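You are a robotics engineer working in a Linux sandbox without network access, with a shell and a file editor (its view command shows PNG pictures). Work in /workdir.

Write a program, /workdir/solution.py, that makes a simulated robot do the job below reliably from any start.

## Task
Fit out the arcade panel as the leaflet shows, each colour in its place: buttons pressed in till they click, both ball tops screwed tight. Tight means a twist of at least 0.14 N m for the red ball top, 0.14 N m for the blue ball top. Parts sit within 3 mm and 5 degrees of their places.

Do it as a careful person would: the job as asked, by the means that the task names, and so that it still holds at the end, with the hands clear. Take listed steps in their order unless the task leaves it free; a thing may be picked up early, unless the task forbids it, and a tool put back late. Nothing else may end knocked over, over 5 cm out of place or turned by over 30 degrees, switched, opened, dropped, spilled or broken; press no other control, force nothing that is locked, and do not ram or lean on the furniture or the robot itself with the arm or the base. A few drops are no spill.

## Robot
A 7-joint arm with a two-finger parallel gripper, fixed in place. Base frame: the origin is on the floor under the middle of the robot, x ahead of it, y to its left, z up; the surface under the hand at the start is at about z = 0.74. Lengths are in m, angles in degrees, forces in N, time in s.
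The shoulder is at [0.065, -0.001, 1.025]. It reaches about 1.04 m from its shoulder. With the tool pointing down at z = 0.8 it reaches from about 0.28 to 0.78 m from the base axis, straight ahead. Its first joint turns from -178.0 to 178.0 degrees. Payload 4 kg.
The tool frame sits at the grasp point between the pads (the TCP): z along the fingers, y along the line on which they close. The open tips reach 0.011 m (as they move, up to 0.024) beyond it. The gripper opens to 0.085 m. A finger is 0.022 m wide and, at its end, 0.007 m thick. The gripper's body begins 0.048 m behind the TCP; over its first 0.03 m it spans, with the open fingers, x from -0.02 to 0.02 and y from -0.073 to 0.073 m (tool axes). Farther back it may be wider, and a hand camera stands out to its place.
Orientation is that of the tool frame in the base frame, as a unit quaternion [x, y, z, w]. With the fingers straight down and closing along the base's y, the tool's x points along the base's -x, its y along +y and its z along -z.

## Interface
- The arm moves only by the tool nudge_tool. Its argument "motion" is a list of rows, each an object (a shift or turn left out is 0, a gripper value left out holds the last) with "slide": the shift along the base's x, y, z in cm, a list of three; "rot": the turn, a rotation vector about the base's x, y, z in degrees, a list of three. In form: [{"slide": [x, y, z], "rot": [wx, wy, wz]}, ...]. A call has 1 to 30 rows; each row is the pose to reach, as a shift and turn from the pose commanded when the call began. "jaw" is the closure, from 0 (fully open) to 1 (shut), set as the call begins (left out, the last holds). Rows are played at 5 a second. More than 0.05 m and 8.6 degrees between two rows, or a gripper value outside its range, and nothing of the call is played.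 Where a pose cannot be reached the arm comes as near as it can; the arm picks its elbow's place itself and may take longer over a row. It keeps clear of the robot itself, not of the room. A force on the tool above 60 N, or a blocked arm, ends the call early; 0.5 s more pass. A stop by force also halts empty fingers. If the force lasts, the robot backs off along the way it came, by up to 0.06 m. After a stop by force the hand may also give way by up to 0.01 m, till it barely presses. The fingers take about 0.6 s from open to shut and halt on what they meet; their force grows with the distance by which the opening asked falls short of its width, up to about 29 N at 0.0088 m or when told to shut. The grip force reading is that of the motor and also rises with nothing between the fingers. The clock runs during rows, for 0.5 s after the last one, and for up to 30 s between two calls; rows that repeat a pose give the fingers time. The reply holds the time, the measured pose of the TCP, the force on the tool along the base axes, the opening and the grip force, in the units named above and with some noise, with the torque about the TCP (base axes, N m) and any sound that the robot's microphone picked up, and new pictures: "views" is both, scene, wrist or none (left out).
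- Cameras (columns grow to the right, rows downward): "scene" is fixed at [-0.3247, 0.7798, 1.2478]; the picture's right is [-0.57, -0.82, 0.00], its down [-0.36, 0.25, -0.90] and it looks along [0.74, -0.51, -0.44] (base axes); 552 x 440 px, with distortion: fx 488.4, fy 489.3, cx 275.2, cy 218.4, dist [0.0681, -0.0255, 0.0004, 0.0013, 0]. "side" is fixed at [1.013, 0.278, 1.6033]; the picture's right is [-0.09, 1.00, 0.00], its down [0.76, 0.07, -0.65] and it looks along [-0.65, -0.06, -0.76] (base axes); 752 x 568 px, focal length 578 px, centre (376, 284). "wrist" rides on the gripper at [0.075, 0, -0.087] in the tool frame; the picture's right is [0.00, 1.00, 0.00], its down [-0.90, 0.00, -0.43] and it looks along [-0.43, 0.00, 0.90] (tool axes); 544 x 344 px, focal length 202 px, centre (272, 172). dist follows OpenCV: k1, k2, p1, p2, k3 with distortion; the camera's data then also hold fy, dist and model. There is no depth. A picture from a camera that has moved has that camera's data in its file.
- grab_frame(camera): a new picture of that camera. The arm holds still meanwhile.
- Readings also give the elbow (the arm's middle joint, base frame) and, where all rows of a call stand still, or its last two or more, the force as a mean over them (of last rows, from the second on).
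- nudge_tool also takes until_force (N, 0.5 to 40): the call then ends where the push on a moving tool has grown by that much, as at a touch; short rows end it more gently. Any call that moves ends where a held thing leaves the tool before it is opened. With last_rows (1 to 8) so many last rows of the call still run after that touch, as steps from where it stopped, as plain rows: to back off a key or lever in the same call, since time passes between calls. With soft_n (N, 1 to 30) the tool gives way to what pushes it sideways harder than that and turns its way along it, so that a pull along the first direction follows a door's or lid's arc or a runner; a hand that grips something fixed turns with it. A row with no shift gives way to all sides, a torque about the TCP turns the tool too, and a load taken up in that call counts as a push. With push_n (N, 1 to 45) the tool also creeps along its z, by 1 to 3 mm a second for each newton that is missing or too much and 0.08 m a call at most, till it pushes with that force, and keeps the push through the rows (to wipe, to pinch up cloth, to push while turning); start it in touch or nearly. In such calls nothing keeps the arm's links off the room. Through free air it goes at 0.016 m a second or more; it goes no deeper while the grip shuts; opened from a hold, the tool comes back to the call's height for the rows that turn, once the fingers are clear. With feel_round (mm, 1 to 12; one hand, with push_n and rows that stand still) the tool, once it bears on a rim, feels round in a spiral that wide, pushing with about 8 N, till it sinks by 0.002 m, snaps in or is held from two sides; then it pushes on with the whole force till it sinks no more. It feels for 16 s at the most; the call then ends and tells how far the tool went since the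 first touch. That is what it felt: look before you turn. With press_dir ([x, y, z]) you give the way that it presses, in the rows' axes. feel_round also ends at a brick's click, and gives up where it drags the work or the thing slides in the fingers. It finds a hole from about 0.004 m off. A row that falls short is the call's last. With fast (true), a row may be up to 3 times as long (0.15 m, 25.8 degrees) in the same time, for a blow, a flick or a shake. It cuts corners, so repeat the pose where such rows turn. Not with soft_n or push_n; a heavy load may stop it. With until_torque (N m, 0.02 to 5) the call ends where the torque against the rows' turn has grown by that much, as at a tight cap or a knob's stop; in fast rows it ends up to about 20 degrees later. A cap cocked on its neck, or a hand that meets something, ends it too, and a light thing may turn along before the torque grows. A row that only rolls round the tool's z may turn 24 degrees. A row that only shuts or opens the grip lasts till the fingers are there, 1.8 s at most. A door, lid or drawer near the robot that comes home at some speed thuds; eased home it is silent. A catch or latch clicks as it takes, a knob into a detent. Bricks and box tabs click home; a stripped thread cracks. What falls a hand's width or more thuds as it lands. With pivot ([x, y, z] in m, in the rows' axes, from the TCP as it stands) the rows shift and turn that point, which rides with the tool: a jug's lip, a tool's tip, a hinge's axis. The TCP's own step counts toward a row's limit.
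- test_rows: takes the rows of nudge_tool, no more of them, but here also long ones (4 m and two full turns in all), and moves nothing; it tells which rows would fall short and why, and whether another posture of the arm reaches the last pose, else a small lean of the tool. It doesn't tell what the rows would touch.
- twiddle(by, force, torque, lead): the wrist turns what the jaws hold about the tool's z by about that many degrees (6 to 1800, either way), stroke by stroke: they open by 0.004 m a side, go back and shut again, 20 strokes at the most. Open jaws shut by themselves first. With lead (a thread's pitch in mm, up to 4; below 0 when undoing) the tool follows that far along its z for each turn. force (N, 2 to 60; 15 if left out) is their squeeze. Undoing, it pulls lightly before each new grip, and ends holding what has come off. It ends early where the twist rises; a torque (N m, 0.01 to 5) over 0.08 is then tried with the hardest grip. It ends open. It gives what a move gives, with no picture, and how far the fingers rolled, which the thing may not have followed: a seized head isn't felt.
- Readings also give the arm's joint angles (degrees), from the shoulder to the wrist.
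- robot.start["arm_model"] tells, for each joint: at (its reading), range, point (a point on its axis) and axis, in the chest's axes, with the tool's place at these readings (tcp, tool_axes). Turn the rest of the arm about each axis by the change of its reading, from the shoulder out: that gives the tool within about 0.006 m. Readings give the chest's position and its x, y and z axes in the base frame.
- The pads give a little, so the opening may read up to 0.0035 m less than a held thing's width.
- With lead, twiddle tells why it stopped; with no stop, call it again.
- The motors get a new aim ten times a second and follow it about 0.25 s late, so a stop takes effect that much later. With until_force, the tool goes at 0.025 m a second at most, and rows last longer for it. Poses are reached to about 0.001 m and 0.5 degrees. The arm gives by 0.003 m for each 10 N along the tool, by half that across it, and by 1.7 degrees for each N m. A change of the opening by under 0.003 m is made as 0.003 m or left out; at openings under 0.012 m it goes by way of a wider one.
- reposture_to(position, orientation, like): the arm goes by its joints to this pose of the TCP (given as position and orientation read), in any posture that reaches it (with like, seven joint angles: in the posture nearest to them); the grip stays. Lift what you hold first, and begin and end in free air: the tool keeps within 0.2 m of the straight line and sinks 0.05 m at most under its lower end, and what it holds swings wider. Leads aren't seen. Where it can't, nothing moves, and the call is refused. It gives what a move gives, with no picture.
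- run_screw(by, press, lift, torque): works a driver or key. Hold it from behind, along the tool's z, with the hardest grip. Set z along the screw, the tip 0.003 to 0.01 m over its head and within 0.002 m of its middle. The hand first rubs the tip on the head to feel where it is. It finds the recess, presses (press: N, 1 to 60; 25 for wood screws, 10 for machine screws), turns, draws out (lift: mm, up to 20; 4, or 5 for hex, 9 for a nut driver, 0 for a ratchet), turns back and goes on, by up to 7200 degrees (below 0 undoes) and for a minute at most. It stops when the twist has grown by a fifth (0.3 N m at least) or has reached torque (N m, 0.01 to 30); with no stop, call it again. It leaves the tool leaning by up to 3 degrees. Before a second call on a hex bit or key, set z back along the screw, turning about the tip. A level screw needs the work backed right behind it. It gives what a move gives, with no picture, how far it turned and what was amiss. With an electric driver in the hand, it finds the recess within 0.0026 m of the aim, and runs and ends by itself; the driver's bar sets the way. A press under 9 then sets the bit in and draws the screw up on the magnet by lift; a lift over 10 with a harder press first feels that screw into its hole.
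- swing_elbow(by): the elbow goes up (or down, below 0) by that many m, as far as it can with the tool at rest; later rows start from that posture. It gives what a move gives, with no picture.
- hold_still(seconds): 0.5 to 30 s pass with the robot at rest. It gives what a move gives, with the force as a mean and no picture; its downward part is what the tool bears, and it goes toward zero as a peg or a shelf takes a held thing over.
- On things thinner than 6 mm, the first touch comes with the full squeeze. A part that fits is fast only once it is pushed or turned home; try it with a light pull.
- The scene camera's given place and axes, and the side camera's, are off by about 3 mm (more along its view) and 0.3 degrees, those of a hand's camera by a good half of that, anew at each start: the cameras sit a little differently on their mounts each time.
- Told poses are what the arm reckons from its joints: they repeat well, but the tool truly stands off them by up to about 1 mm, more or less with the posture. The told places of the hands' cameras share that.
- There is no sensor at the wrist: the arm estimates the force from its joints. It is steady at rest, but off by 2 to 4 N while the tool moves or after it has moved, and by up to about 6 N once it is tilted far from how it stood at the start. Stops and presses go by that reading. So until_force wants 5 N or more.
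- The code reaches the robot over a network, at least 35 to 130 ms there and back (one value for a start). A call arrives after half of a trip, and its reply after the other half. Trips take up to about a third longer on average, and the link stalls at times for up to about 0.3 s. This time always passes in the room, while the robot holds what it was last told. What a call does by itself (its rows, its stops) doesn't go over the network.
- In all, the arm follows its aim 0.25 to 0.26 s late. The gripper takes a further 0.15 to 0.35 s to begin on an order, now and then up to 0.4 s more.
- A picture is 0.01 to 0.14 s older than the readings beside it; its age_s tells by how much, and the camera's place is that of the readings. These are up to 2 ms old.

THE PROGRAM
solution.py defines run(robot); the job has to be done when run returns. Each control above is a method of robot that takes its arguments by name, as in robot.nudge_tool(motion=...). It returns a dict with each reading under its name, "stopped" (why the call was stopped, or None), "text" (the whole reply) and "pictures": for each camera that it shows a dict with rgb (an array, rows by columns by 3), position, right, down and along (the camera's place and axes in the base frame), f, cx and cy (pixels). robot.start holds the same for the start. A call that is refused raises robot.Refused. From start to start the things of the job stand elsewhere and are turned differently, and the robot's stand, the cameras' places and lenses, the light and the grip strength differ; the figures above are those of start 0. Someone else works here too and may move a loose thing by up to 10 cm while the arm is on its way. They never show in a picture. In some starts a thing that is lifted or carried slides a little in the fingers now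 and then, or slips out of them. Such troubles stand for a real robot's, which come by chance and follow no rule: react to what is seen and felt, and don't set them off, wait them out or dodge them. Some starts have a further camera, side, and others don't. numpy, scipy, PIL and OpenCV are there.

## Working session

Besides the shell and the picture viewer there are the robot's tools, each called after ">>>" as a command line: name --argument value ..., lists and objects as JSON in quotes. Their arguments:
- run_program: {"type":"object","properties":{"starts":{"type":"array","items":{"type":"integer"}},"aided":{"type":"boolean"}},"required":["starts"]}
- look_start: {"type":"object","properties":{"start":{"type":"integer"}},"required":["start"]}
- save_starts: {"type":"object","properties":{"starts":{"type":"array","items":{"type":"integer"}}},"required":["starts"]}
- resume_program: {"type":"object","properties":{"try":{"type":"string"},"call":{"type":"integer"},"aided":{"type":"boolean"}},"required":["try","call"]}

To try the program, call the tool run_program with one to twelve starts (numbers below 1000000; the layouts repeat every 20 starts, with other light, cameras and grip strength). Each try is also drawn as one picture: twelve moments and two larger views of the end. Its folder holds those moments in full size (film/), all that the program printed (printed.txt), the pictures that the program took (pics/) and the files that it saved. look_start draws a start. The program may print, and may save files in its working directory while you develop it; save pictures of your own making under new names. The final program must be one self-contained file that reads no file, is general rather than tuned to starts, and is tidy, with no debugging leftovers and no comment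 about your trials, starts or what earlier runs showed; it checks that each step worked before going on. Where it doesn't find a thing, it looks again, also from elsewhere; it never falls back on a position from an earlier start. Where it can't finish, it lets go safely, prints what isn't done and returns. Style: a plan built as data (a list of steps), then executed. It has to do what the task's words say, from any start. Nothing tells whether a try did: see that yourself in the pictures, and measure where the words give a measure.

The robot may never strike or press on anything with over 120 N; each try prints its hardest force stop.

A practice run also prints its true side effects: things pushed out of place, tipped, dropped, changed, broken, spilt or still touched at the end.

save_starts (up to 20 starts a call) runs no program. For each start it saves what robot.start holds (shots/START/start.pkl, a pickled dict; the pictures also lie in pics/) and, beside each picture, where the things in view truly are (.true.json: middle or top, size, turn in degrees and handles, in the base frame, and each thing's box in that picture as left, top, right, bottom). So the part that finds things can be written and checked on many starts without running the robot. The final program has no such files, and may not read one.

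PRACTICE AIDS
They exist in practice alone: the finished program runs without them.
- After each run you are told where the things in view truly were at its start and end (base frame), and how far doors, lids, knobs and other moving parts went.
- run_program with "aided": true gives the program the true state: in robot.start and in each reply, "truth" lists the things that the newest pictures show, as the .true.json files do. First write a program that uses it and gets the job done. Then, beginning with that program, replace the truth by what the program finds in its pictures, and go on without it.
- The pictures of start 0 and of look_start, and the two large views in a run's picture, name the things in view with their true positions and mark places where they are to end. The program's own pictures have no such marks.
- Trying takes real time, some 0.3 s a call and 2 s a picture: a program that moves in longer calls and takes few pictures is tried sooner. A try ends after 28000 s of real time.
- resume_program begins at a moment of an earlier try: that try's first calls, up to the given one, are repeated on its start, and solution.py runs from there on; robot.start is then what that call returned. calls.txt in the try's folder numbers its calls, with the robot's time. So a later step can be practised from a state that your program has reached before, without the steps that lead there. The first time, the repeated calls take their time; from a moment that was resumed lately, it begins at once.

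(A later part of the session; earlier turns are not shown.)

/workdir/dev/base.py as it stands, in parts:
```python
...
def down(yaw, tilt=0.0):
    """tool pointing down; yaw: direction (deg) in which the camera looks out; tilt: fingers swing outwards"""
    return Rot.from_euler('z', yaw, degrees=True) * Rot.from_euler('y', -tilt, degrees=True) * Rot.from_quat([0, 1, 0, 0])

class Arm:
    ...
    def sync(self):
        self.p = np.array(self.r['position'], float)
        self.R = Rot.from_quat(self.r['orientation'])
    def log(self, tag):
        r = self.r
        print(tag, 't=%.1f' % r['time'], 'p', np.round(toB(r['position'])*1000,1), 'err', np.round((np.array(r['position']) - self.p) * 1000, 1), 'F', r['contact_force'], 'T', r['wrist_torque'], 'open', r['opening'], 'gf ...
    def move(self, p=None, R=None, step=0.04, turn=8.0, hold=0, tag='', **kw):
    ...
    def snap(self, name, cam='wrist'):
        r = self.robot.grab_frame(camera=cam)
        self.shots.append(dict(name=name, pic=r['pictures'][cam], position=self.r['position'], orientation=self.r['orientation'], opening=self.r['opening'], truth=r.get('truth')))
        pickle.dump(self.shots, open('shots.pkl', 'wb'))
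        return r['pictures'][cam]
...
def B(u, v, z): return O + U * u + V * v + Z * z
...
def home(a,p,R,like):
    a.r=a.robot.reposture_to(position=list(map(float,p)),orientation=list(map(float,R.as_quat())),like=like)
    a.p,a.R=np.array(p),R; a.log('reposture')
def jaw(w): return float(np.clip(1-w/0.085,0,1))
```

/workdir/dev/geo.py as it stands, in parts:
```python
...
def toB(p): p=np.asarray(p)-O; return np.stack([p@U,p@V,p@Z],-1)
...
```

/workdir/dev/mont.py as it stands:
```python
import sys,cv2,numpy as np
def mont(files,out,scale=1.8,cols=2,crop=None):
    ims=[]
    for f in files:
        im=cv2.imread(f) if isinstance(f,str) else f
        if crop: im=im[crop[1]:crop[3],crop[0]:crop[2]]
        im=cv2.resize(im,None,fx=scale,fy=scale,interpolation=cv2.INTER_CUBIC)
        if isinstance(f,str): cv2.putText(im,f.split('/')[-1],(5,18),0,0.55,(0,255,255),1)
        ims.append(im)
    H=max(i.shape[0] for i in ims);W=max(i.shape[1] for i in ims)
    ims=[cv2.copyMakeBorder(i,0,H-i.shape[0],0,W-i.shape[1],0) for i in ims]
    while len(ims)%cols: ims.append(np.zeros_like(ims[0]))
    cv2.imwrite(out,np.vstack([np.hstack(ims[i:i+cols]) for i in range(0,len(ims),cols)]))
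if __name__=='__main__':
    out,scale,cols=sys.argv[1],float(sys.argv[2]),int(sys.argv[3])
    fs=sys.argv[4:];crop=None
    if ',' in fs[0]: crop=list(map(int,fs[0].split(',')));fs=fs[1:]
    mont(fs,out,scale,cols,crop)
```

View /workdir/pics/m1.png

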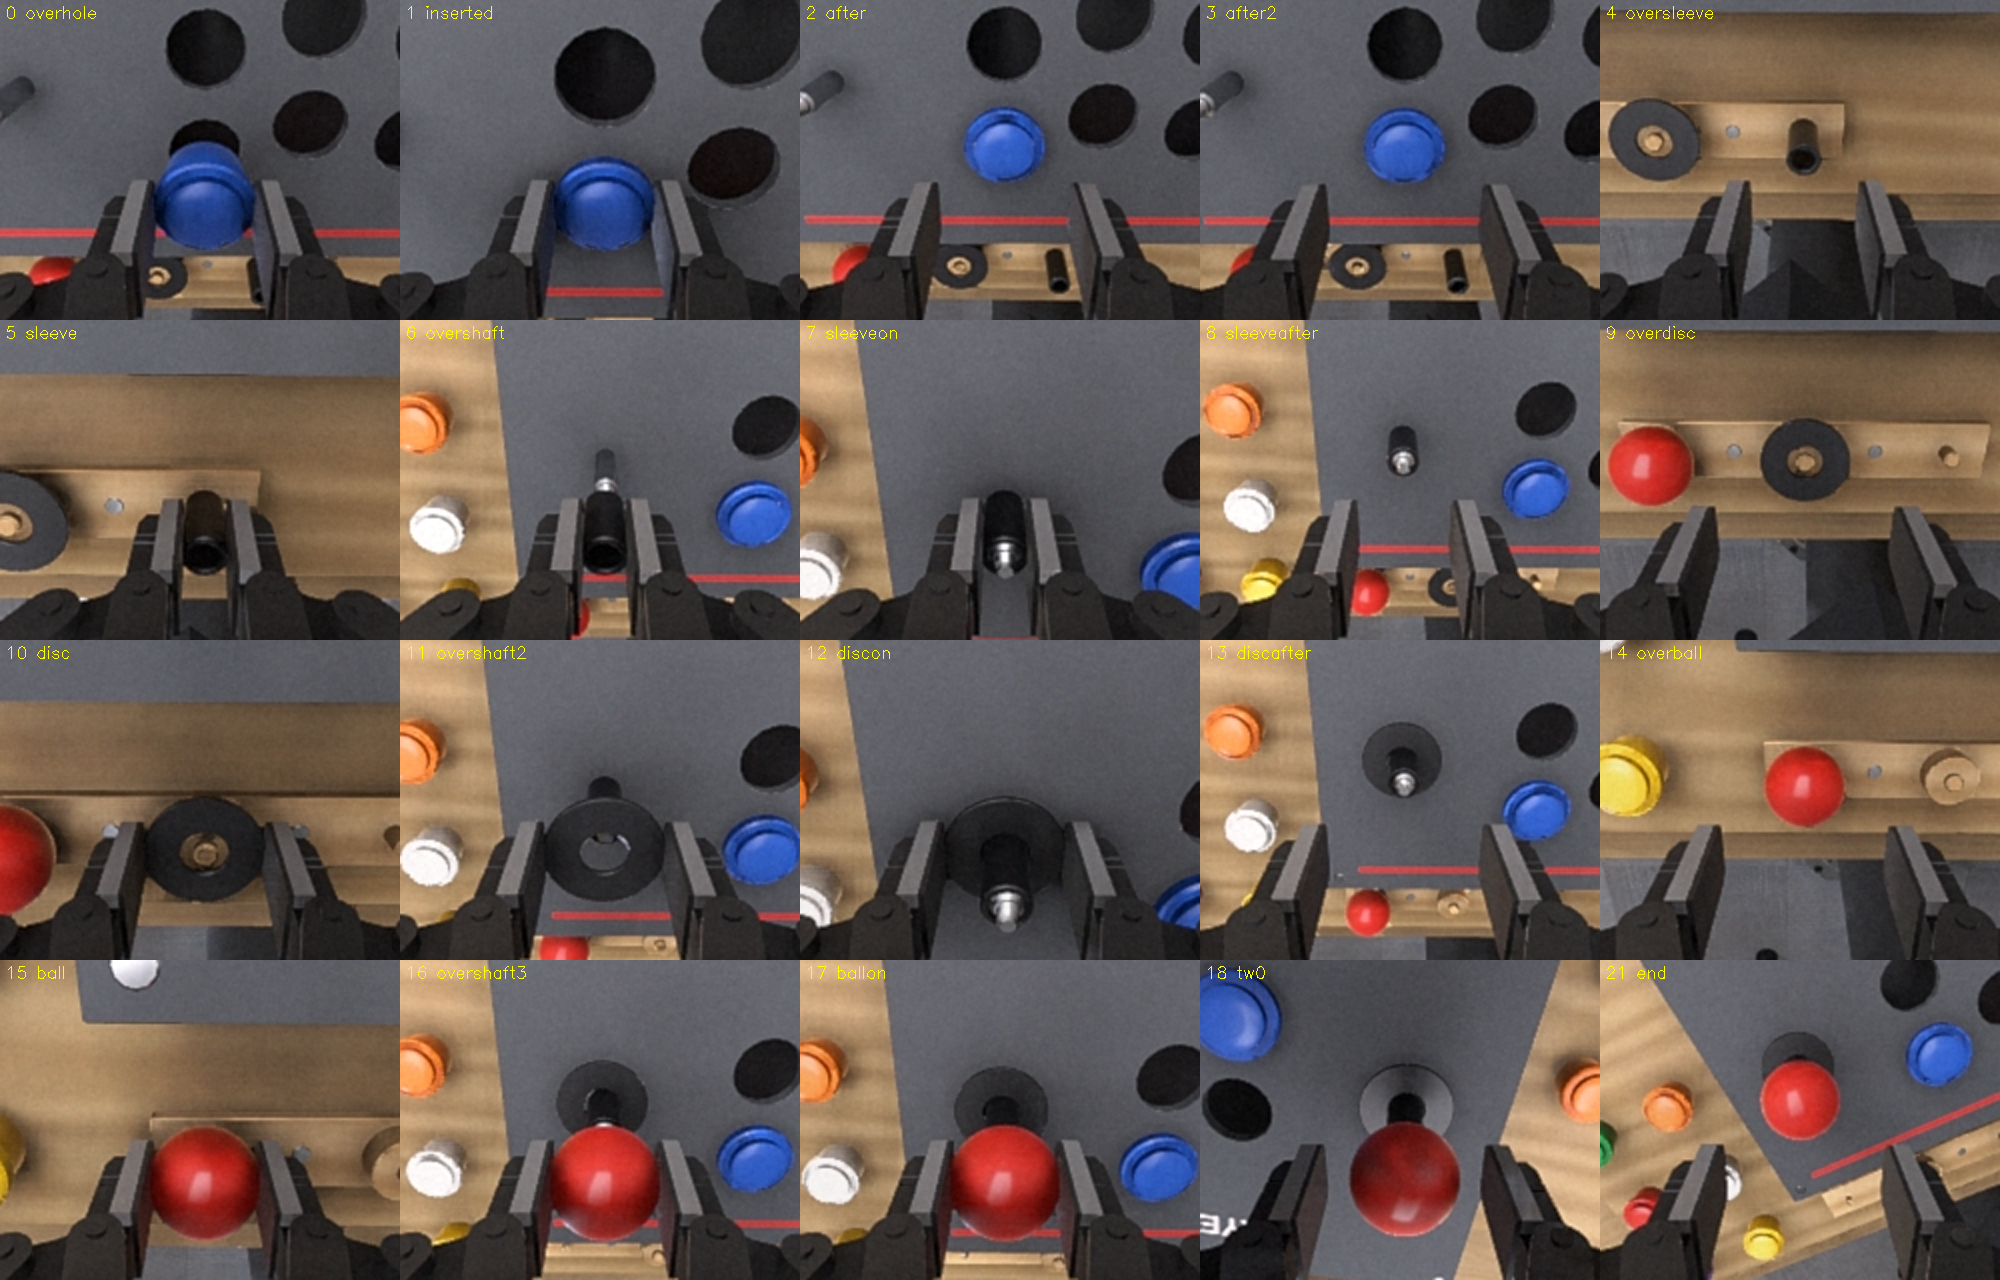

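```bash
cd /workdir; cat > dev/e4.py <<'E'
def Pn(u,v,z): return B(-0.0002+u/1000,0.1553+v/1000,0.827+z/1000)
def Bd(u,v,z): return B(-0.0002+u/1000,v/1000,0.757+z/1000)
def run(robot):
    a = Arm(robot)
    home(a,B(0,0.157,1.05),down(-135),[45,25,0,75,0,80,0])
    a.move(Bd(0,0,90),jaw=jaw(0.05)); a.move(Bd(0,0,35),hold=1); a.move(jaw=1.0,hold=1); a.move(Bd(0,0,140)); a.snap('held')
    a.move(Pn(-125,-39,60))
    for off in (1,2,3,4):
        a.move(Pn(-125+off,-39,39),hold=1); a.move(Pn(-125+off,-39,29),step=0.002,until_force=6,tag='X button off %g'%off); a.move(Pn(-125+off,-39,40))
    a.move(Pn(-125,-39,39),hold=1); a.move(Pn(-125,-39,29),step=0.002,until_force=6,tag='X button in'); 
    a.move(jaw=jaw(0.039),hold=1); a.move(Pn(-125,-39,60)); a.snap('after')
    a.move(Pn(-125,-39,45),jaw=1.0,hold=2); a.move(Pn(-125,-39,20),step=0.003,until_force=22,tag='X press'); a.move(hold=1,tag='X still')
    a.move(Pn(-125,-39,100)); a.move(Bd(-89,0,170)); a.move(Bd(-89,0,90),jaw=jaw(0.035),hold=1); a.move(Bd(-89,0,42),hold=1); a.move(jaw=1.0,hold=1,tag='sleeve')
    a.move(Bd(-89,0,70),step=0.005); a.move(Bd(-89,0,170)); a.move(Pn(-195,-11,100))
    for off in (1,2,3,0):
        a.move(Pn(-195+off,-11,76),hold=1); a.move(Pn(-195+off,-11,50),step=0.003,until_force=6,tag='X sleeve off %g'%off)
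        if off: a.move(Pn(-195+off,-11,76))
    a.move(Pn(-195,-11,36),step=0.003)
    a.move(jaw=jaw(0.03),hold=1); a.move(Pn(-195,-11,100),jaw=jaw(0.03))
    a.move(Bd(-155,0,170)); a.move(Bd(-155,0,90),jaw=jaw(0.056),hold=1); a.move(Bd(-155,0,35),hold=1); a.move(jaw=1.0,hold=1,tag='disc')
    a.move(Bd(-155,0,60),step=0.005); a.move(Bd(-155,0,170)); a.move(Pn(-195,-11,100))
    for off in (1,2,0):
        a.move(Pn(-195+off,-11,60),hold=1); a.move(Pn(-195+off,-11,40),step=0.003,until_force=5,tag='X disc off %g'%off); a.snap('disc%d'%off)
        if off: a.move(Pn(-195+off,-11,60))
    a.move(Pn(-195,-11,24),step=0.003)
    a.move(jaw=jaw(0.05),hold=1); a.move(Pn(-195,-11,100),jaw=jaw(0.05))
    a.move(Bd(-221,0,170)); a.move(Bd(-221,0,90),jaw=jaw(0.052),hold=1); a.snap('overball'); a.move(Bd(-221,0,34),hold=1); a.move(jaw=1.0,hold=1,tag='ball'); a.snap('ball')
    a.move(Bd(-221,0,60),step=0.005); a.move(Bd(-221,0,170)); a.move(Pn(-195,-11,100),down(-45)); a.move(Pn(-195,-11,70),hold=1)
    a.move(Pn(-195,-11,52),step=0.002,until_force=5,tag='X ball down'); a.snap('ballon')
    for k in range(12):
        p=a.p.copy()
        def roll(deg,**kw):
            n=int(np.ceil(abs(deg)/24))
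            a.r=robot.nudge_tool(motion=[dict(rot=[0,0,deg*(i+1)/n]) for i in range(n)],**kw); a.sync(); a.log('X roll %d'%deg); print('   X J',a.r['joint angles'])
        roll(-216,push_n=4,until_torque=0.2)
        if a.r['stopped']: break
        a.move(jaw=jaw(0.045),hold=1); roll(216); a.snap('ball%d'%k); a.move(jaw=1.0,hold=1)
    a.move(hold=2,tag='X still')
    for k in range(24):
        a.move(R=Rot.from_euler('z',-3,degrees=True)*a.R,tag='X twist %d'%k); print('   X yaw',np.round((Rot.from_quat(a.r['orientation'])*a.R.inv()).as_rotvec(degrees=True),2))
    a.move(jaw=jaw(0.05),hold=1); a.snap('tight')
    a.move(Pn(-195,-11,120)); a.snap('end')
E
cat dev/base.py dev/e4.py > solution.py
```

```text
(no output)
```

>>> run_program --starts '[0]' --aided true

```text
start 0: the program ran to its end; ended at 248 s after 152 calls; force stops 0; side effects: none; picture: runs/006_start0/film.png
truly, at the start (base frame, m): shaft sleeve middle [0.275, 0.316, 0.778], turned 45.0 degrees; dust disc middle [0.228, 0.362, 0.774], turned 45.0 degrees; shaft sleeve middle [0.401, 0.19, 0.778], turned 45.0 degrees; dust disc middle [0.447, 0.143, 0.774], turned 45.0 degrees; red arcade button middle [0.65, 0.141, 0.771], turned 45.0 degrees; yellow arcade button middle [0.551, 0.042, 0.771], turned 45.0 degrees; green arcade button middle [0.601, -0.007, 0.771], turned 45.0 degrees; blue arcade button middle [0.338, 0.253, 0.771], turned 45.0 degrees; white arcade button middle [0.65, 0.042, 0.771], turned 45.0 degrees; purple arcade button middle [0.077, 0.516, 0.771], turned 45.0 degrees; green arcade button middle [0.176, 0.615, 0.771], turned 45.0 degrees; white arcade button middle [0.176, 0.516, 0.771], turned 45.0 degrees; red arcade button middle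 [0.127, 0.565, 0.771], turned 45.0 degrees; yellow arcade button middle [0.127, 0.466, 0.771], turned 45.0 degrees; purple arcade button middle [0.7, 0.092, 0.771], turned 45.0 degrees; blue arcade button middle [0.601, 0.092, 0.771], turned 45.0 degrees
truly, at the end (base frame, m): shaft sleeve middle [0.302, 0.493, 0.842], turned 44.0 degrees; dust disc middle [0.302, 0.492, 0.828], turned 44.0 degrees; shaft sleeve middle [0.401, 0.19, 0.778], turned 45.0 degrees; dust disc middle [0.447, 0.143, 0.774], turned 45.0 degrees; red arcade button middle [0.65, 0.141, 0.771], turned 45.0 degrees; yellow arcade button middle [0.551, 0.042, 0.771], turned 45.0 degrees; green arcade button middle [0.601, -0.007, 0.771], turned 45.0 degrees; blue arcade button middle [0.332, 0.424, 0.823], turned 45.0 degrees; white arcade button middle [0.65, 0.042, 0.771], turned 45.0 degrees; purple arcade button middle [0.077, 0.516, 0.771], turned 45.0 degrees; green arcade button middle [0.176, 0.615, 0.771], turned 45.0 degrees; white arcade button middle [0.176, 0.516, 0.771], turned 45.0 degrees; red arcade button middle [0.127, 0.565, 0.771], turned 45.0 degrees; yellow arcade button middle [0.127, 0.466, 0.771], turned 45.0 degrees; purple arcade button middle [0.7, 0.092, 0.771], turned 45.0 degrees; blue arcade button middle [0.601, 0.092, 0.771], turned 45.0 degrees
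7] open 0.0339 gf 27.8  
   X yaw [ 0.    0.13 -0.04]
X twist 10 t=234.7 p [-194.9  144.7  872.3] err [ 0.   0.  -0.1] F [2.7, 1.0, -1.0] T [-0.02, 0.54, 0.2] open 0.0339 gf 28.8  
   X yaw [ 0.02  0.13 -0.18]
X twist 11 t=235.5 p [-194.9  144.7  872.3] err [ 0.   0.  -0.1] F [2.4, 1.5, 0.2] T [-0.21, 0.53, 0.23] open 0.0339 gf 28.8  
   X yaw [ 0.03  0.13 -0.13]
X twist 12 t=236.3 p [-194.9  144.7  872.3] err [ 0.   0.  -0.1] F [2.0, 1.6, 0.0] T [-0.05, 0.48, 0.05] open 0.0339 gf 28.9  
   X yaw [ 0.04  0.13 -0.33]
X twist 13 t=237.1 p [-194.9  144.7  872.2] err [ 0.   0.  -0.2] F [1.7, 1.0, 0.7] T [-0.13, 0.44, 0.14] open 0.0339 gf 28.3  
   X yaw [ 0.05  0.12 -0.05]
X twist 14 t=237.9 p [-194.9  144.5  872.2] err [-0.1 -0.1 -0.2] F [1.2, 1.0, 0.0] T [-0.02, 0.23, 0.15] open 0.0339 gf 29.3  
   X yaw [ 0.07  0.12 -0.06]
X twist 15 t=238.7 p [-194.9  144.5  872.2] err [-0.1 -0.1 -0.2] F [1.9, 1.1, 0.1] T [-0.17, 0.34, 0.25] open 0.0339 gf 28.3  
   X yaw [0.08 0.11 0.01]
X twist 16 t=239.5 p [-194.9  144.5  872.2] err [-0.1 -0.1 -0.2] F [1.4, 1.2, -0.1] T [-0.18, 0.23, 0.09] open 0.0339 gf 29.5  
   X yaw [ 0.09  0.11 -0.15]
X twist 17 t=240.2 p [-194.9  144.5  872.2] err [-0.1 -0.1 -0.2] F [1.2, 1.7, -0.1] T [-0.25, 0.27, 0.09] open 0.0339 gf 28.6  
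   X yaw [0.1  0.1  0.03]
X twist 18 t=241.0 p [-194.9  144.5  872.2] err [-0.1 -0.1 -0.2] F [0.8, 1.8, 0.5] T [-0.35, 0.18, 0.21] open 0.0339 gf 29.0  
   X yaw [ 0.11  0.09 -0.1 ]
X twist 19 t=241.8 p [-194.9  144.5  872.2] err [-0.1 -0.1 -0.2] F [0.7, 1.4, -0.1] T [-0.25, 0.17, 0.07] open 0.0339 gf 28.8  
   X yaw [ 0.12  0.08 -0.13]
X twist 20 t=242.6 p [-194.9  144.5  872.2] err [-0.1 -0.1 -0.2] F [0.7, 1.5, -0.3] T [-0.19, 0.28, 0.32] open 0.0339 gf 28.9  
   X yaw [0.13 0.07 0.05]
X twist 21 t=243.4 p [-194.9  144.5  872.2] err [-0.1 -0.1 -0.2] F [1.4, 0.7, -0.2] T [-0.13, 0.22, 0.15] open 0.0339 gf 29.1  
   X yaw [ 0.14  0.06 -0.18]
X twist 22 t=244.2 p [-194.9  144.5  872.2] err [-0.1 -0.1 -0.2] F [1.1, 0.5, 0.6] T [-0.01, 0.28, 0.2] open 0.0339 gf 29.2  
   X yaw [ 0.15  0.05 -0.05]
X twist 23 t=245.0 p [-194.9  144.5  872.2] err [-0.1 -0.1 -0.2] F [1.2, 0.6, 0.9] T [-0.18, 0.28, 0.15] open 0.0339 gf 29.3  
   X yaw [ 0.15  0.04 -0.29]
 t=246.6 p [-194.9  144.5  872.2] err [-0.1 -0.1 -0.2] F [1.4, 0.4, 0.9] T [-0.18, 0.29, 0.15] open 0.0499 gf 0.0  {'mean force': [1.31, 0.61, 0.8]}
 t=247.8 p [-195.6  143.8  947. ] err [-0.6 -0.1  0. ] F [0.4, -0.6, -0.3] T [0.08, 0.13, -0.06] open 0.0499 gf 0.1
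```

```bash
cd /workdir; grep -E '^ *X' runs/006_start0/printed.txt | sed "s/the force on the tool changed by as much as was asked; the commanded pose now lies on the row's line, as far along as the tool got//g" | cut -c1-230
```

```text
X button off 1 t=15.7 p [-124.5  116.6  856. ] err [-0.   0.4  0. ] F [1.1, 2.0, -0.8] T [-0.2, 0.24, 0.09] open 0.0336 gf 29.0  
X button off 2 t=19.3 p [-124.5  116.3  855.8] err [-0.9  0.9 -0.2] F [-0.7, 2.4, 1.0] T [-0.15, 0.24, 0.17] open 0.0336 gf 29.5  
X button off 3 t=22.8 p [-122.3  116.3  861.9] err [-0.   0.1  5.9] F [1.2, 0.2, -0.4] T [0.09, 0.2, 0.12] open 0.0336 gf 28.5 stopped in row 6:  {'stopped in row 6': ""}
X button off 4 t=26.4 p [-121.1  116.1  862.1] err [-0.  -0.2  6.1] F [0.8, 0.4, 0.7] T [-0.04, 0.31, 0.09] open 0.0336 gf 29.0 stopped in row 6:  {'stopped in row 6': ""}
X button in t=29.9 p [-125.   116.4  855.4] err [ 0.2 -0.1 -0.6] F [1.5, -0.1, 0.1] T [-0.11, 0.35, 0.13] open 0.0336 gf 29.0  
X press t=35.8 p [-124.9  116.4  860.8] err [ 0.3 -0.2 13.8] F [0.0, -0.2, 0.9] T [-0.02, 0.12, 0.11] open 0.0 gf 19.2 stopped in row 9:  {'heard': 'snap', 'stopped in row 9': ""}
X still t=36.8 p [-124.9  116.6  860.8] err [0.1 0.2 0. ] F [0.2, 0.0, 0.3] T [0.03, 0.11, 0.11] open 0.0 gf 21.0  {'mean force': [0.17, -0.07, 0.29]}
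X sleeve off 1 t=51.5 p [-194.9  144.4  876.9] err [-0.4  0.5 -0.1] F [1.6, 1.1, 1.7] T [-0.11, 0.35, 0.07] open 0.0144 gf 28.9  
X sleeve off 2 t=55.8 p [-194.5  144.5  877. ] err [-0.8  1.1  0. ] F [0.9, 2.8, 1.3] T [0.11, 0.2, 0.14] open 0.0144 gf 28.6  
X sleeve off 3 t=59.5 p [-192.7  144.5  892.5] err [-0.2  0.5 15.5] F [0.9, -1.1, 1.1] T [0.26, 0.24, 0.15] open 0.0144 gf 29.5 stopped in row 6:  {'stopped in row 6': ""}
X sleeve off 0 t=63.7 p [-194.9  144.6  876.8] err [ 0.4  0.  -0.2] F [0.7, 1.3, -0.2] T [-0.11, 0.08, 0.12] open 0.0144 gf 28.9  
X disc off 1 t=81.1 p [-194.3  144.1  866.2] err [-0.2 -0.1 -0.8] F [0.5, 0.5, 0.8] T [-0.11, 0.12, 0.22] open 0.04 gf 28.4  
X disc off 2 t=84.9 p [-193.3  144.4  874.5] err [-0.   0.2  7.5] F [1.5, -0.5, 0.9] T [0.05, 0.32, 0.0] open 0.04 gf 28.5 stopped in row 7:  {'stopped in row 7': ""}
X disc off 0 t=88.9 p [-194.9  143.8  866.7] err [-0.2 -0.6 -0.3] F [1.2, 0.3, 0.3] T [0.03, 0.34, 0.17] open 0.04 gf 29.3  
X ball down t=107.7 p [-194.5  144.3  891. ] err [ 0.5 -0.5 12. ] F [1.5, 0.4, 0.4] T [-0.07, 0.3, 0.26] open 0.0347 gf 28.7 stopped in row 5:  {'stopped in row 5': ""}
X roll -216 t=113.9 p [-195.   144.2  890.3] err [0. 0. 0.] F [1.1, 1.6, 4.6] T [-0.1, 0.22, 0.0] open 0.0347 gf 28.9  
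   X J [82.5, 42.7, 34.3, 79.0, -24.9, 65.4, -126.5]
X roll 216 t=119.4 p [-194.7  144.7  888.7] err [0. 0. 0.] F [0.7, 0.7, 0.8] T [-0.12, 0.46, 0.21] open 0.0448 gf 0.0  
   X J [33.5, 58.2, -68.0, 76.4, 53.3, 79.1, 34.9]
X roll -216 t=127.1 p [-194.9  144.5  888. ] err [0. 0. 0.] F [2.0, 2.2, 2.4] T [0.12, 0.33, 0.17] open 0.0344 gf 28.8  
   X J [57.2, 40.9, -11.6, 77.8, 8.5, 61.9, -151.2]
X roll 216 t=132.2 p [-194.7  144.1  886.3] err [0. 0. 0.] F [2.3, 0.4, 0.5] T [-0.03, 0.41, 0.16] open 0.0448 gf 0.1  
   X J [31.5, 65.4, -80.6, 76.6, 63.8, 87.0, 29.7]
X roll -216 t=139.9 p [-195.1  144.5  886.4] err [0. 0. 0.] F [1.9, 2.0, 3.9] T [-0.26, 0.5, 0.14] open 0.0336 gf 28.6  
   X J [49.2, 43.5, -27.0, 77.3, 20.5, 64.0, -160.0]
X roll 216 t=145.4 p [-194.8  143.6  885.4] err [0. 0. 0.] F [1.6, 1.3, -1.2] T [-0.19, 0.27, 0.13] open 0.0451 gf 0.0  
   X J [32.3, 62.3, -74.9, 76.6, 59.2, 83.3, 31.8]
X roll -216 t=153.6 p [-194.8  144.3  884.9] err [0. 0. 0.] F [0.3, -1.2, 4.0] T [-0.03, 0.41, 0.02] open 0.0339 gf 29.1  
   X J [53.0, 42.3, -19.8, 77.7, 15.2, 62.5, -156.1]
X roll 216 t=159.4 p [-194.8  143.8  882.4] err [0. 0. 0.] F [1.2, 0.7, -0.9] T [-0.17, 0.23, 0.19] open 0.0451 gf 0.1  
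   X J [31.8, 63.6, -76.8, 77.0, 61.0, 84.0, 31.1]
X roll -216 t=169.0 p [-195.2  144.5  882.3] err [0. 0. 0.] F [-0.1, 0.3, 5.2] T [-0.02, 0.11, 0.19] open 0.0344 gf 28.8  
   X J [51.6, 42.8, -22.1, 77.8, 16.8, 62.5, -157.5]
X roll 216 t=174.9 p [-194.5  144.1  879.8] err [0. 0. 0.] F [0.8, 1.6, -1.1] T [-0.15, 0.32, 0.05] open 0.0448 gf 0.0  
   X J [31.4, 66.5, -81.2, 77.1, 65.1, 87.1, 28.9]
X roll -216 t=182.8 p [-195.3  144.4  879.7] err [0. 0. 0.] F [3.8, -0.6, 3.7] T [0.38, 0.57, 0.11] open 0.0344 gf 29.2  
   X J [48.4, 44.2, -28.5, 77.9, 22.0, 63.0, -161.1]
X roll 216 t=188.1 p [-195.2  143.6  877.7] err [0. 0. 0.] F [0.4, 0.4, -0.7] T [0.0, 0.27, 0.02] open 0.0448 gf 0.1  
   X J [32.3, 63.0, -74.7, 77.1, 59.9, 82.7, 31.4]
X roll -216 t=196.3 p [-194.7  144.1  876.9] err [0. 0. 0.] F [1.4, 0.2, 4.7] T [-0.17, 0.28, 0.13] open 0.0339 gf 28.7  
   X J [52.8, 42.8, -20.0, 78.3, 15.5, 61.4, -156.3]
X roll 216 t=201.9 p [-194.8  144.   875.7] err [0. 0. 0.] F [0.9, 1.2, 0.5] T [-0.1, 0.42, 0.18] open 0.0451 gf 0.0  
   X J [31.4, 66.3, -80.3, 77.4, 64.6, 86.1, 29.3]
X roll -216 t=211.1 p [-194.7  144.2  874.8] err [0. 0. 0.] F [1.1, -0.3, 3.8] T [-0.01, 0.36, 0.13] open 0.0333 gf 28.6  
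   X J [49.1, 44.4, -27.1, 78.0, 21.3, 62.6, -160.6]
X roll 216 t=216.5 p [-195.  144.  873.] err [0. 0. 0.] F [0.4, 2.0, -1.2] T [-0.24, 0.19, 0.24] open 0.0448 gf 0.0  
   X J [32.2, 62.9, -74.0, 77.6, 59.7, 81.7, 31.6]
X roll -216 t=224.7 p [-194.9  144.7  872.4] err [0. 0. 0.] F [0.6, 0.7, 0.2] T [0.0, 0.15, 0.16] open 0.0339 gf 29.1 stopped in row 6: the torque grew by the amount asked; the commanded pose is now the measured one {'stopped in r
   X J [41.3, 49.0, -43.7, 78.2, 35.0, 66.2, -80.2]
X still t=225.9 p [-194.9  144.7  872.4] err [0.  0.1 0. ] F [0.7, 0.6, -0.2] T [0.01, 0.14, 0.15] open 0.0339 gf 28.8  {'mean force': [0.6, 0.68, -0.01]}
X twist 0 t=226.7 p [-194.9  144.7  872.4] err [0. 0. 0.] F [1.4, 0.1, 0.0] T [-0.13, 0.09, 0.07] open 0.0339 gf 28.9  
   X yaw [ 0.01  0.   -0.1 ]
X twist 1 t=227.5 p [-194.9  144.7  872.3] err [ 0.   0.  -0.1] F [1.4, 0.6, 0.0] T [-0.01, 0.34, 0.16] open 0.0339 gf 28.9  
   X yaw [ 0.02  0.01 -0.2 ]
X twist 2 t=228.3 p [-194.9  144.7  872.3] err [ 0.   0.  -0.1] F [1.0, 0.4, -0.6] T [0.2, 0.14, 0.17] open 0.0339 gf 28.4  
   X yaw [ 0.03  0.01 -0.29]
X twist 3 t=229.1 p [-194.9  144.7  872.3] err [ 0.   0.  -0.1] F [1.7, 0.2, -1.1] T [-0.01, 0.28, 0.15] open 0.0339 gf 28.6  
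   X yaw [ 0.04  0.01 -0.38]
X twist 4 t=229.9 p [-194.9  144.7  872.3] err [ 0.   0.  -0.1] F [1.2, 0.5, -0.8] T [-0.13, 0.19, 0.2] open 0.0339 gf 28.7  
   X yaw [ 0.05  0.01 -0.02]
X twist 5 t=230.7 p [-194.9  144.7  872.3] err [ 0.   0.  -0.1] F [1.8, 0.1, -1.5] T [-0.07, 0.23, 0.09] open 0.0339 gf 29.0  
   X yaw [0.06 0.01 0.11]
X twist 6 t=231.5 p [-194.9  144.7  872.3] err [ 0.   0.  -0.1] F [1.2, 0.5, -1.6] T [0.01, 0.31, 0.12] open 0.0339 gf 28.5  
   X yaw [ 0.07  0.01 -0.23]
X twist 7 t=232.3 p [-194.9  144.7  872.3] err [ 0.   0.  -0.1] F [2.0, 0.2, -1.5] T [-0.02, 0.34, 0.22] open 0.0339 gf 28.5  
   X yaw [ 0.09  0.12 -0.01]
X twist 8 t=233.1 p [-194.9  144.7  872.3] err [ 0.   0.  -0.1] F [2.1, 0.7, -1.0] T [-0.19, 0.52, 0.13] open 0.0339 gf 28.6  
   X yaw [0.1  0.12 0.11]
X twist 9 t=233.9 p [-194.9  144.7  872.3] err [ 0.   0.  -0.1] F [2.2, 0.8, -1.3] T [-0.13, 0.48, 0.27] open 0.0339 gf 27.8  
   X yaw [ 0.    0.13 -0.04]
X twist 10 t=234.7 p [-194.9  144.7  872.3] err [ 0.   0.  -0.1] F [2.7, 1.0, -1.0] T [-0.02, 0.54, 0.2] open 0.0339 gf 28.8  
   X yaw [ 0.02  0.13 -0.18]
X twist 11 t=235.5 p [-194.9  144.7  872.3] err [ 0.   0.  -0.1] F [2.4, 1.5, 0.2] T [-0.21, 0.53, 0.23] open 0.0339 gf 28.8  
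   X yaw [ 0.03  0.13 -0.13]
X twist 12 t=236.3 p [-194.9  144.7  872.3] err [ 0.   0.  -0.1] F [2.0, 1.6, 0.0] T [-0.05, 0.48, 0.05] open 0.0339 gf 28.9  
   X yaw [ 0.04  0.13 -0.33]
X twist 13 t=237.1 p [-194.9  144.7  872.2] err [ 0.   0.  -0.2] F [1.7, 1.0, 0.7] T [-0.13, 0.44, 0.14] open 0.0339 gf 28.3  
   X yaw [ 0.05  0.12 -0.05]
X twist 14 t=237.9 p [-194.9  144.5  872.2] err [-0.1 -0.1 -0.2] F [1.2, 1.0, 0.0] T [-0.02, 0.23, 0.15] open 0.0339 gf 29.3  
   X yaw [ 0.07  0.12 -0.06]
X twist 15 t=238.7 p [-194.9  144.5  872.2] err [-0.1 -0.1 -0.2] F [1.9, 1.1, 0.1] T [-0.17, 0.34, 0.25] open 0.0339 gf 28.3  
   X yaw [0.08 0.11 0.01]
X twist 16 t=239.5 p [-194.9  144.5  872.2] err [-0.1 -0.1 -0.2] F [1.4, 1.2, -0.1] T [-0.18, 0.23, 0.09] open 0.0339 gf 29.5  
   X yaw [ 0.09  0.11 -0.15]
X twist 17 t=240.2 p [-194.9  144.5  872.2] err [-0.1 -0.1 -0.2] F [1.2, 1.7, -0.1] T [-0.25, 0.27, 0.09] open 0.0339 gf 28.6  
   X yaw [0.1  0.1  0.03]
X twist 18 t=241.0 p [-194.9  144.5  872.2] err [-0.1 -0.1 -0.2] F [0.8, 1.8, 0.5] T [-0.35, 0.18, 0.21] open 0.0339 gf 29.0  
   X yaw [ 0.11  0.09 -0.1 ]
X twist 19 t=241.8 p [-194.9  144.5  872.2] err [-0.1 -0.1 -0.2] F [0.7, 1.4, -0.1] T [-0.25, 0.17, 0.07] open 0.0339 gf 28.8  
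   X yaw [ 0.12  0.08 -0.13]
X twist 20 t=242.6 p [-194.9  144.5  872.2] err [-0.1 -0.1 -0.2] F [0.7, 1.5, -0.3] T [-0.19, 0.28, 0.32] open 0.0339 gf 28.9  
   X yaw [0.13 0.07 0.05]
X twist 21 t=243.4 p [-194.9  144.5  872.2] err [-0.1 -0.1 -0.2] F [1.4, 0.7, -0.2] T [-0.13, 0.22, 0.15] open 0.0339 gf 29.1  
   X yaw [ 0.14  0.06 -0.18]
X twist 22 t=244.2 p [-194.9  144.5  872.2] err [-0.1 -0.1 -0.2] F [1.1, 0.5, 0.6] T [-0.01, 0.28, 0.2] open 0.0339 gf 29.2  
   X yaw [ 0.15  0.05 -0.05]
X twist 23 t=245.0 p [-194.9  144.5  872.2] err [-0.1 -0.1 -0.2] F [1.2, 0.6, 0.9] T [-0.18, 0.28, 0.15] open 0.0339 gf 29.3  
   X yaw [ 0.15  0.04 -0.29]
```

```bash
mkdir -p /workdir/src; cd /workdir/src; cat > a_vision.py <<'E'
"""Fit out the arcade panel: 13 snap-in buttons, two shaft sleeves, two dust discs, two ball tops.

The panel is found in the pictures and serves as the target on which the wrist camera is calibrated.
The leaflet's steps are then built as a list and executed; each one is checked by sight, feel or sound.
Lengths are in metres and angles in degrees.
"""
from dataclasses import dataclass, field

import cv2
import numpy as np
from scipy.ndimage import gaussian_filter1d
from scipy.optimize import least_squares
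from scipy.spatial.transform import Rotation

MM = 0.001
UP = np.array([0.0, 0.0, 1.0])

# ---------------------------------------------------------------- the kit

# Places on the panel, from its middle: along it (player 1 to player 2) and towards its back.
HOLES = {f"player {player} {row} {column + 1}": np.array([u + shift, v + offset]) * MM
         for player, shift in ((1, 0), (2, 240))
         for row, offset in (("back", 0), ("front", -42))
         for column, (u, v) in enumerate(((-125, 3), (-83, 15), (-41, 9)))}
HOLES["start"] = np.array([0, 63]) * MM
SHAFTS = {"player 1 stick": np.array([-195, -11]) * MM, "player 2 stick": np.array([45, -11]) * MM}
HOLE_RADIUS = 14.8 * MM
PANEL_OUTLINE = np.array([-239.8, 239.8, -94.0, 95.7]) * MM
RED_STRIPE = np.array([-221.0, -19.4, -81.9, -77.8]) * MM
BLUE_STRIPE = np.array([19.4, 221.0, -81.9, -77.8]) * MM
PANEL_OVER_TABLE = 0.087
PANEL_OVER_BOARD = 0.070
TABLE_HEIGHT = 0.74
SHAFT_HEIGHT = 36 * MM

# Outlines of the parts: convex pieces, each a list of (radius, height over the part's foot) in mm.
BALL_RADIUS, BALL_MIDDLE = 17.5, 17.0
SHAPES = {
    "button": [[(13.0, 0.0), (14.6, 2.0), (14.6, 18.0)], [(17.0, 18.0), (17.0, 22.3), (16.3, 23.0)],
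               [(13.2, 23.0), (13.2, 26.5), (11.5, 28.0)]],
    "sleeve": [[(7.0, 0.0), (7.0, 29.0)]],
    "disc": [[(20.0, 0.0), (20.0, 2.0)]],
    "ball": [[(BALL_RADIUS * np.cos(a), BALL_MIDDLE + BALL_RADIUS * np.sin(a))
              for a in np.radians(np.arange(-75, 90, 7.5))]],
}


def unit(vector):
    vector = np.asarray(vector, float)
    return vector / np.maximum(np.linalg.norm(vector, axis=-1, keepdims=True), 1e-12)


def heading(degrees):
    return np.array([np.cos(np.radians(degrees)), np.sin(np.radians(degrees)), 0.0])


def bearing(vector):
    return float(np.degrees(np.arctan2(vector[1], vector[0])))


def wrap(degrees):
    return (degrees + 180.0) % 360.0 - 180.0


def at_height(point, z):
    return np.array([point[0], point[1], z])


def flat_distance(a, b):
    return float(np.hypot(a[0] - b[0], a[1] - b[1]))


@dataclass
class Panel:
    """The middle of the panel's top face and the direction of its long side."""
    middle: np.ndarray
    yaw: float

    @property
    def top(self):
        return self.middle[2]

    @property
    def board(self):
        return self.top - PANEL_OVER_BOARD

    def world(self, uv, height=0.0):
        uv = np.asarray(uv, float)
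        return self.middle + uv[..., :1] * heading(self.yaw) + uv[..., 1:2] * heading(self.yaw + 90) + height * UP

    def local(self, points):
        offset = np.asarray(points) - self.middle
        return np.stack([offset @ heading(self.yaw), offset @ heading(self.yaw + 90), offset[..., 2]], -1)

    def moved(self, change):
        return Panel(self.middle + np.asarray(change[:3]) * MM, self.yaw + change[3])

    def outside_by(self, points):
        """How far points lie beside the panel, seen from above (negative over it)."""
        beyond = np.abs(self.local(points)[..., :2]) - PANEL_OUTLINE[[1, 3]]
        return np.linalg.norm(np.maximum(beyond, 0), axis=-1) + np.minimum(beyond.max(-1), 0)


# ---------------------------------------------------------------- pictures

class View:
    """A picture with its camera. mount corrects the told camera pose (mm and degrees, camera axes)."""

    def __init__(self, picture, mount=np.zeros(6)):
        self.picture = picture
        self.rgb = picture["rgb"]
        left, _, right = np.linalg.svd(np.array([picture["right"], picture["down"], picture["along"]], float))
        told = left @ right
        self.position = np.asarray(picture["position"], float) + told.T @ mount[:3] * MM
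        self.axes = Rotation.from_rotvec(mount[3:], degrees=True).as_matrix().T @ told
        self.focal = np.array([picture["f"], picture.get("fy") or picture["f"]])
        self.centre = np.array([picture["cx"], picture["cy"]]) - 0.5
        self.free = np.ones(self.rgb.shape[:2], np.uint8)

    def project(self, points):
        seen = (np.asarray(points) - self.position) @ self.axes.T
        xy = np.clip(seen[..., :2] / np.maximum(seen[..., 2:], 1e-3), -30, 30)
        if self.picture.get("dist") is not None:
            square = np.minimum((xy ** 2).sum(-1, keepdims=True), 1.0)
            xy = xy * (1 + self.picture["dist"][0] * square + self.picture["dist"][1] * square ** 2)
        return xy * self.focal + self.centre

    def on_level(self, pixels, z):
        """Where the rays through pixels of the wrist camera meet the level z."""
        xy = (np.asarray(pixels, float) - self.centre) / self.focal
        rays = np.concatenate([xy, np.ones_like(xy[..., :1])], -1) @ self.axes
        return self.position + rays * ((z - self.position[2]) / np.minimum(rays[..., 2:], -1e-3))

    def colours(self, pixels):
        pixels = np.asarray(pixels, np.float32)
        grid = pixels.reshape(len(pixels), -1, 2)
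        found = cv2.remap(self.rgb.astype(np.float32), grid, None, cv2.INTER_CUBIC, borderMode=cv2.BORDER_REPLICATE)
        return found.reshape(pixels.shape[:-1] + (3,))

    def shows(self, pixels, border=3):
        """Which pixels lie in the picture and are not hidden."""
        height, width = self.free.shape
        x, y = np.round(np.moveaxis(np.asarray(pixels), -1, 0)).astype(int)
        inside = (x >= border) & (x < width - border) & (y >= border) & (y < height - border)
        return inside & (self.free[np.clip(y, 0, height - 1), np.clip(x, 0, width - 1)] > 0)

    def cover(self, point_sets, grow=0):
        """A mask of the convex bodies spanned by each set of points."""
        mask = np.zeros_like(self.free)
        for points in point_sets:
            pixels = np.round(self.project(np.reshape(points, (-1, 3)))).astype(np.int32)
            cv2.fillConvexPoly(mask, cv2.convexHull(pixels), 1)
        return cv2.dilate(mask, np.ones((2 * grow + 1,) * 2, np.uint8))

    def hide(self, point_sets, grow=2):
        self.free &= 1 - self.cover(point_sets, grow)


def find_edges(view, pixels, normals, reach, weights=None):
    """The strongest edge within reach along each normal: its place and its strength.

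    weights (one colour direction for each pixel) tell how the colour changes outwards; else any change counts.
    """
    steps = np.arange(-reach - 2, reach + 2.01, 0.25)
    lines = pixels[:, None] + steps[None, :, None] * normals[:, None]
    tangents = normals[:, None, ::-1] * [1, -1]
    profile = sum(view.colours(lines + side * tangents) for side in (-0.8, 0, 0.8)) / 3
    slope = 4 * gaussian_filter1d(profile, 2.4, axis=1, order=1)
    strength = np.linalg.norm(slope, axis=2) / 3 ** 0.5 if weights is None else (slope * weights[:, None]).sum(2)
    best = 8 + (strength * (1 - 0.3 * (steps / reach) ** 2))[:, 8:-8].argmax(1)
    before, peak, after = (strength[np.arange(len(best)), best + k] for k in (-1, 0, 1))
    shift = steps[best] + 0.125 * np.clip((before - after) / np.minimum(before - 2 * peak + after, -1e-6), -2, 2)
    return pixels + shift[:, None] * normals, np.where((peak >= before) & (peak >= after), peak, 0.0)


def rings(kind, foot, axis=UP, count=48):
    """Points on the rims of a part, as one array for each convex piece."""
    first = unit(np.cross(axis, [1, 0, 0] if abs(axis[0]) < 0.8 else [0, 1, 0]))
    angles = np.linspace(0, 2 * np.pi, count, endpoint=False)[:, None]
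    circle = np.cos(angles) * first + np.sin(angles) * np.cross(axis, first)
    return [np.concatenate([foot + (radius * circle + height * axis) * MM for radius, height in piece])
            for piece in SHAPES[kind]]


def silhouette(view, kind, foot, axis=UP, spacing=2.0):
    """Points of a part that lie on its outline in a view, with the outward normals there."""
    pieces = rings(kind, foot, axis)
    flat = [view.project(piece).astype(np.float32) for piece in pieces]
    hulls = [cv2.convexHull(pixels, returnPoints=False).ravel() for pixels in flat]
    points, normals = [], []
    for index, (piece, pixels, hull) in enumerate(zip(pieces, flat, hulls)):
        loop = np.append(hull, hull[0])
        sides = np.diff(pixels[loop], axis=0)
        run = np.concatenate([[0], np.cumsum(np.linalg.norm(sides, axis=1))])
        marks = np.linspace(0, run[-1], int(np.clip(run[-1] / spacing, 16, 120)), endpoint=False)
        on_piece = np.stack([np.interp(marks, run, piece[loop, k]) for k in range(3)], 1)
        outward = unit(sides[np.clip(np.searchsorted(run, marks, "right") - 1, 0, len(sides) - 1)][:, ::-1] * [1, -1])
        beyond = view.project(on_piece) + 0.7 * outward
        keep = np.ones(len(marks), bool)
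        for other in set(range(len(pieces))) - {index}:
            corners = flat[other][hulls[other]]
            along = np.roll(corners, -1, 0) - corners
            offset = beyond[:, None] - corners
            keep &= ~(along[:, 0] * offset[..., 1] - along[:, 1] * offset[..., 0] >= 0).all(1)
        points.append(on_piece[keep])
        normals.append(outward[keep])
    return np.concatenate(points), np.concatenate(normals)


def fit_outline(views, kind, foot, axis=UP, slides=np.eye(3)[:2], turns=(), reaches=(5, 3, 2), weights=None):
    """Shift a part along slides, and turn it about turns, till its outline lies on edges of the views.

    Returns its foot, its axis and the share of its visible outline that has an edge right on it.
    """
    slides, turns = np.reshape(slides, (-1, 3)), np.reshape(turns, (-1, 3))
    share = 0.0
    for reach in reaches:
        pivot = foot + axis * 15 * MM
        rows, gaps, strong, total = [], [], [], 0
        for view in views:
            points, normals = silhouette(view, kind, foot, axis)
            pixels = view.project(points)
            seen = view.shows(pixels) & view.shows(pixels + 2 * normals)
            total += len(points)
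            if seen.sum() < 6:
                continue
            points, normals, pixels = points[seen], normals[seen], pixels[seen]
            found, strength = find_edges(view, pixels, normals, reach,
                                         None if weights is None else np.tile(weights, (len(pixels), 1)))
            moves = [MM * slide for slide in slides] + [np.cross(turn, points - pivot) * 0.05 for turn in turns]
            rows.append(np.stack([((view.project(points + 0.1 * move) - pixels) * normals).sum(1) * 10
                                  for move in moves], 1))
            gaps.append(((found - pixels) * normals).sum(1))
            strong.append(strength > 2.5)
        if not rows or np.concatenate(strong).sum() < 6:
            return foot, axis, 0.0
        rows, gaps, strong = np.concatenate(rows), np.concatenate(gaps), np.concatenate(strong)
        change = np.zeros(rows.shape[1])
        for scale in (reach, reach / 2, 0.6, 0.4, 0.4):
            weight = strong / (1 + ((gaps - rows @ change) / scale) ** 2)
            change = np.linalg.solve(rows.T @ (rows * weight[:, None]) + 0.02 * np.eye(len(change)),
                                     rows.T @ (gaps * weight))
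        turn = Rotation.from_rotvec(change[len(slides):] @ turns * 0.05)
        foot = pivot + turn.apply(foot - pivot) + change[:len(slides)] @ slides * MM
        axis = turn.apply(axis)
        share = float((strong & (np.abs(gaps - rows @ change) < 0.7)).sum() / max(len(gaps), 0.4 * total))
    return foot, axis, share
E
cat > ../dev/lib.py <<'E'
import sys,pickle,glob
exec(''.join(open(f).read() for f in sorted(glob.glob('/workdir/src/[a-y]_*.py'))))
from mont import mont
from geo import B,toB
np.set_printoptions(suppress=True,precision=2,linewidth=200)
def shots(run): return pickle.load(open(f'/workdir/runs/{run}/shots.pkl','rb'))
def draw(view,fits,k=5,half=45,centre=None):
    c=view.project(fits[0][1]+fits[0][2]*0.014) if centre is None else centre
    x0,y0=int(c[0]-half),int(c[1]-half)
    M=np.float32([[k,0,-x0*k+(k-1)/2],[0,k,-y0*k+(k-1)/2]])
    im=cv2.warpAffine(np.ascontiguousarray(view.rgb[:,:,::-1]),M,(2*half*k,2*half*k),flags=cv2.INTER_CUBIC)
    for kind,foot,axis in fits:
        P,_=silhouette(view,kind,foot,axis); px=view.project(P)
        for p,ok in zip(px,view.shows(px)):
            q=M@[p[0],p[1],1]; cv2.circle(im,(int(round(q[0])),int(round(q[1]))),1,(0,255,0) if ok else (0,0,255),-1)
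    return im
E
cd ../dev; cat > t4.py <<'E'
from lib import *
m=np.array([-1.52,0.5,-2.47,0.12,-0.04,-0.19])
ims=[]
S=shots('002_start0')
for name,kind,f in (('red ball','ball',B(-.221,0,.763)),('blue ball','ball',B(.221,0,.763)),('blue','button',B(0,0,.757)),('yellow','button',B(-.3,0,.757)),('white','button',B(-.3,0.07,.757)),('sleeve','sleeve',B(-.089,0,.763)),('disc','disc',B(-.155,0,.773))):
    V=[View(s['pic'],m) for s in S[2:9]]
    for v in V: v.free[200:]=0
    foot,ax,sh=fit_outline(V,kind,f,slides=np.eye(3),reaches=(4,3,2,2))
    print(name,toB(foot)*1000,sh)
    V=[v for v in V if v.shows(v.project(foot),30)]
    ims.append(draw(V[-1],[(kind,foot,ax)]))
for run in ('005_start0','006_start0'):
  for s in shots(run):
    if s['name'][:2]=='tw' or s['name'][:4] in('ball','end','tigh') and s['name']!='ball':
        v=View(s['pic'],m)
        foot,ax,sh=fit_outline([v],'ball',B(-.1952,.1443,.859),slides=[UP],reaches=(6,3,2,2))
        f2,ax,sh2=fit_outline([v],'ball',foot,slides=np.eye(3),reaches=(3,2,2))
        print(run,s['name'],round(foot[2]*1000-827,2),round(sh,2),toB(f2)*1000,round(sh2,2))
ims.append(draw(v,[('ball',foot,ax)]))
mont(ims,'../pics/m1.png',1,4)
E
python3 t4.py
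```

```text
red ball [-221.34   -0.78  761.37] 0.5430711610486891
blue ball [220.75  -0.93 761.56] 0.6227106227106227
blue [ -0.57  -0.9  757.16] 0.6303191489361702
yellow [-300.44    1.39  757.11] 0.5812324929971988
white [-300.29   71.4   757.03] 0.40925266903914587
sleeve [-89.37  -0.98 763.96] 0.773109243697479
disc [-155.26   -0.9   773.09] 0.7230215827338129
005_start0 ballon 34.42 0.48 [-195.06  143.85  860.51] 0.67
005_start0 tw0 32.74 0.66 [-195.32  145.13  858.78] 0.68
005_start0 tw1 30.94 0.59 [-195.52  144.94  857.09] 0.69
005_start0 tw2 29.42 0.51 [-195.26  145.2   857.46] 0.66
005_start0 end 30.15 0.82 [-194.78  145.38  859.17] 0.94
006_start0 ballon 34.62 0.76 [-195.13  144.06  861.28] 0.66
006_start0 ball0 34.09 0.67 [-194.81  144.13  860.34] 0.69
006_start0 ball1 33.2 0.62 [-195.58  144.01  860.59] 0.72
006_start0 ball2 32.74 0.65 [-195.33  144.08  859.67] 0.65
006_start0 ball3 32.13 0.73 [-195.25  144.22  859.04] 0.69
006_start0 ball4 31.97 0.7 [-195.62  144.18  859.42] 0.71
006_start0 ball5 30.47 0.63 [-195.71  144.19  858.15] 0.69
006_start0 ball6 30.3 0.61 [-195.63  144.16  857.79] 0.64
006_start0 ball7 30.05 0.59 [-195.26  144.1   857.  ] 0.69
006_start0 tight 29.32 0.56 [-196.2   144.23  855.41] 0.89
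006_start0 end 28.82 0.64 [-196.29  144.83  853.84] 0.72
```

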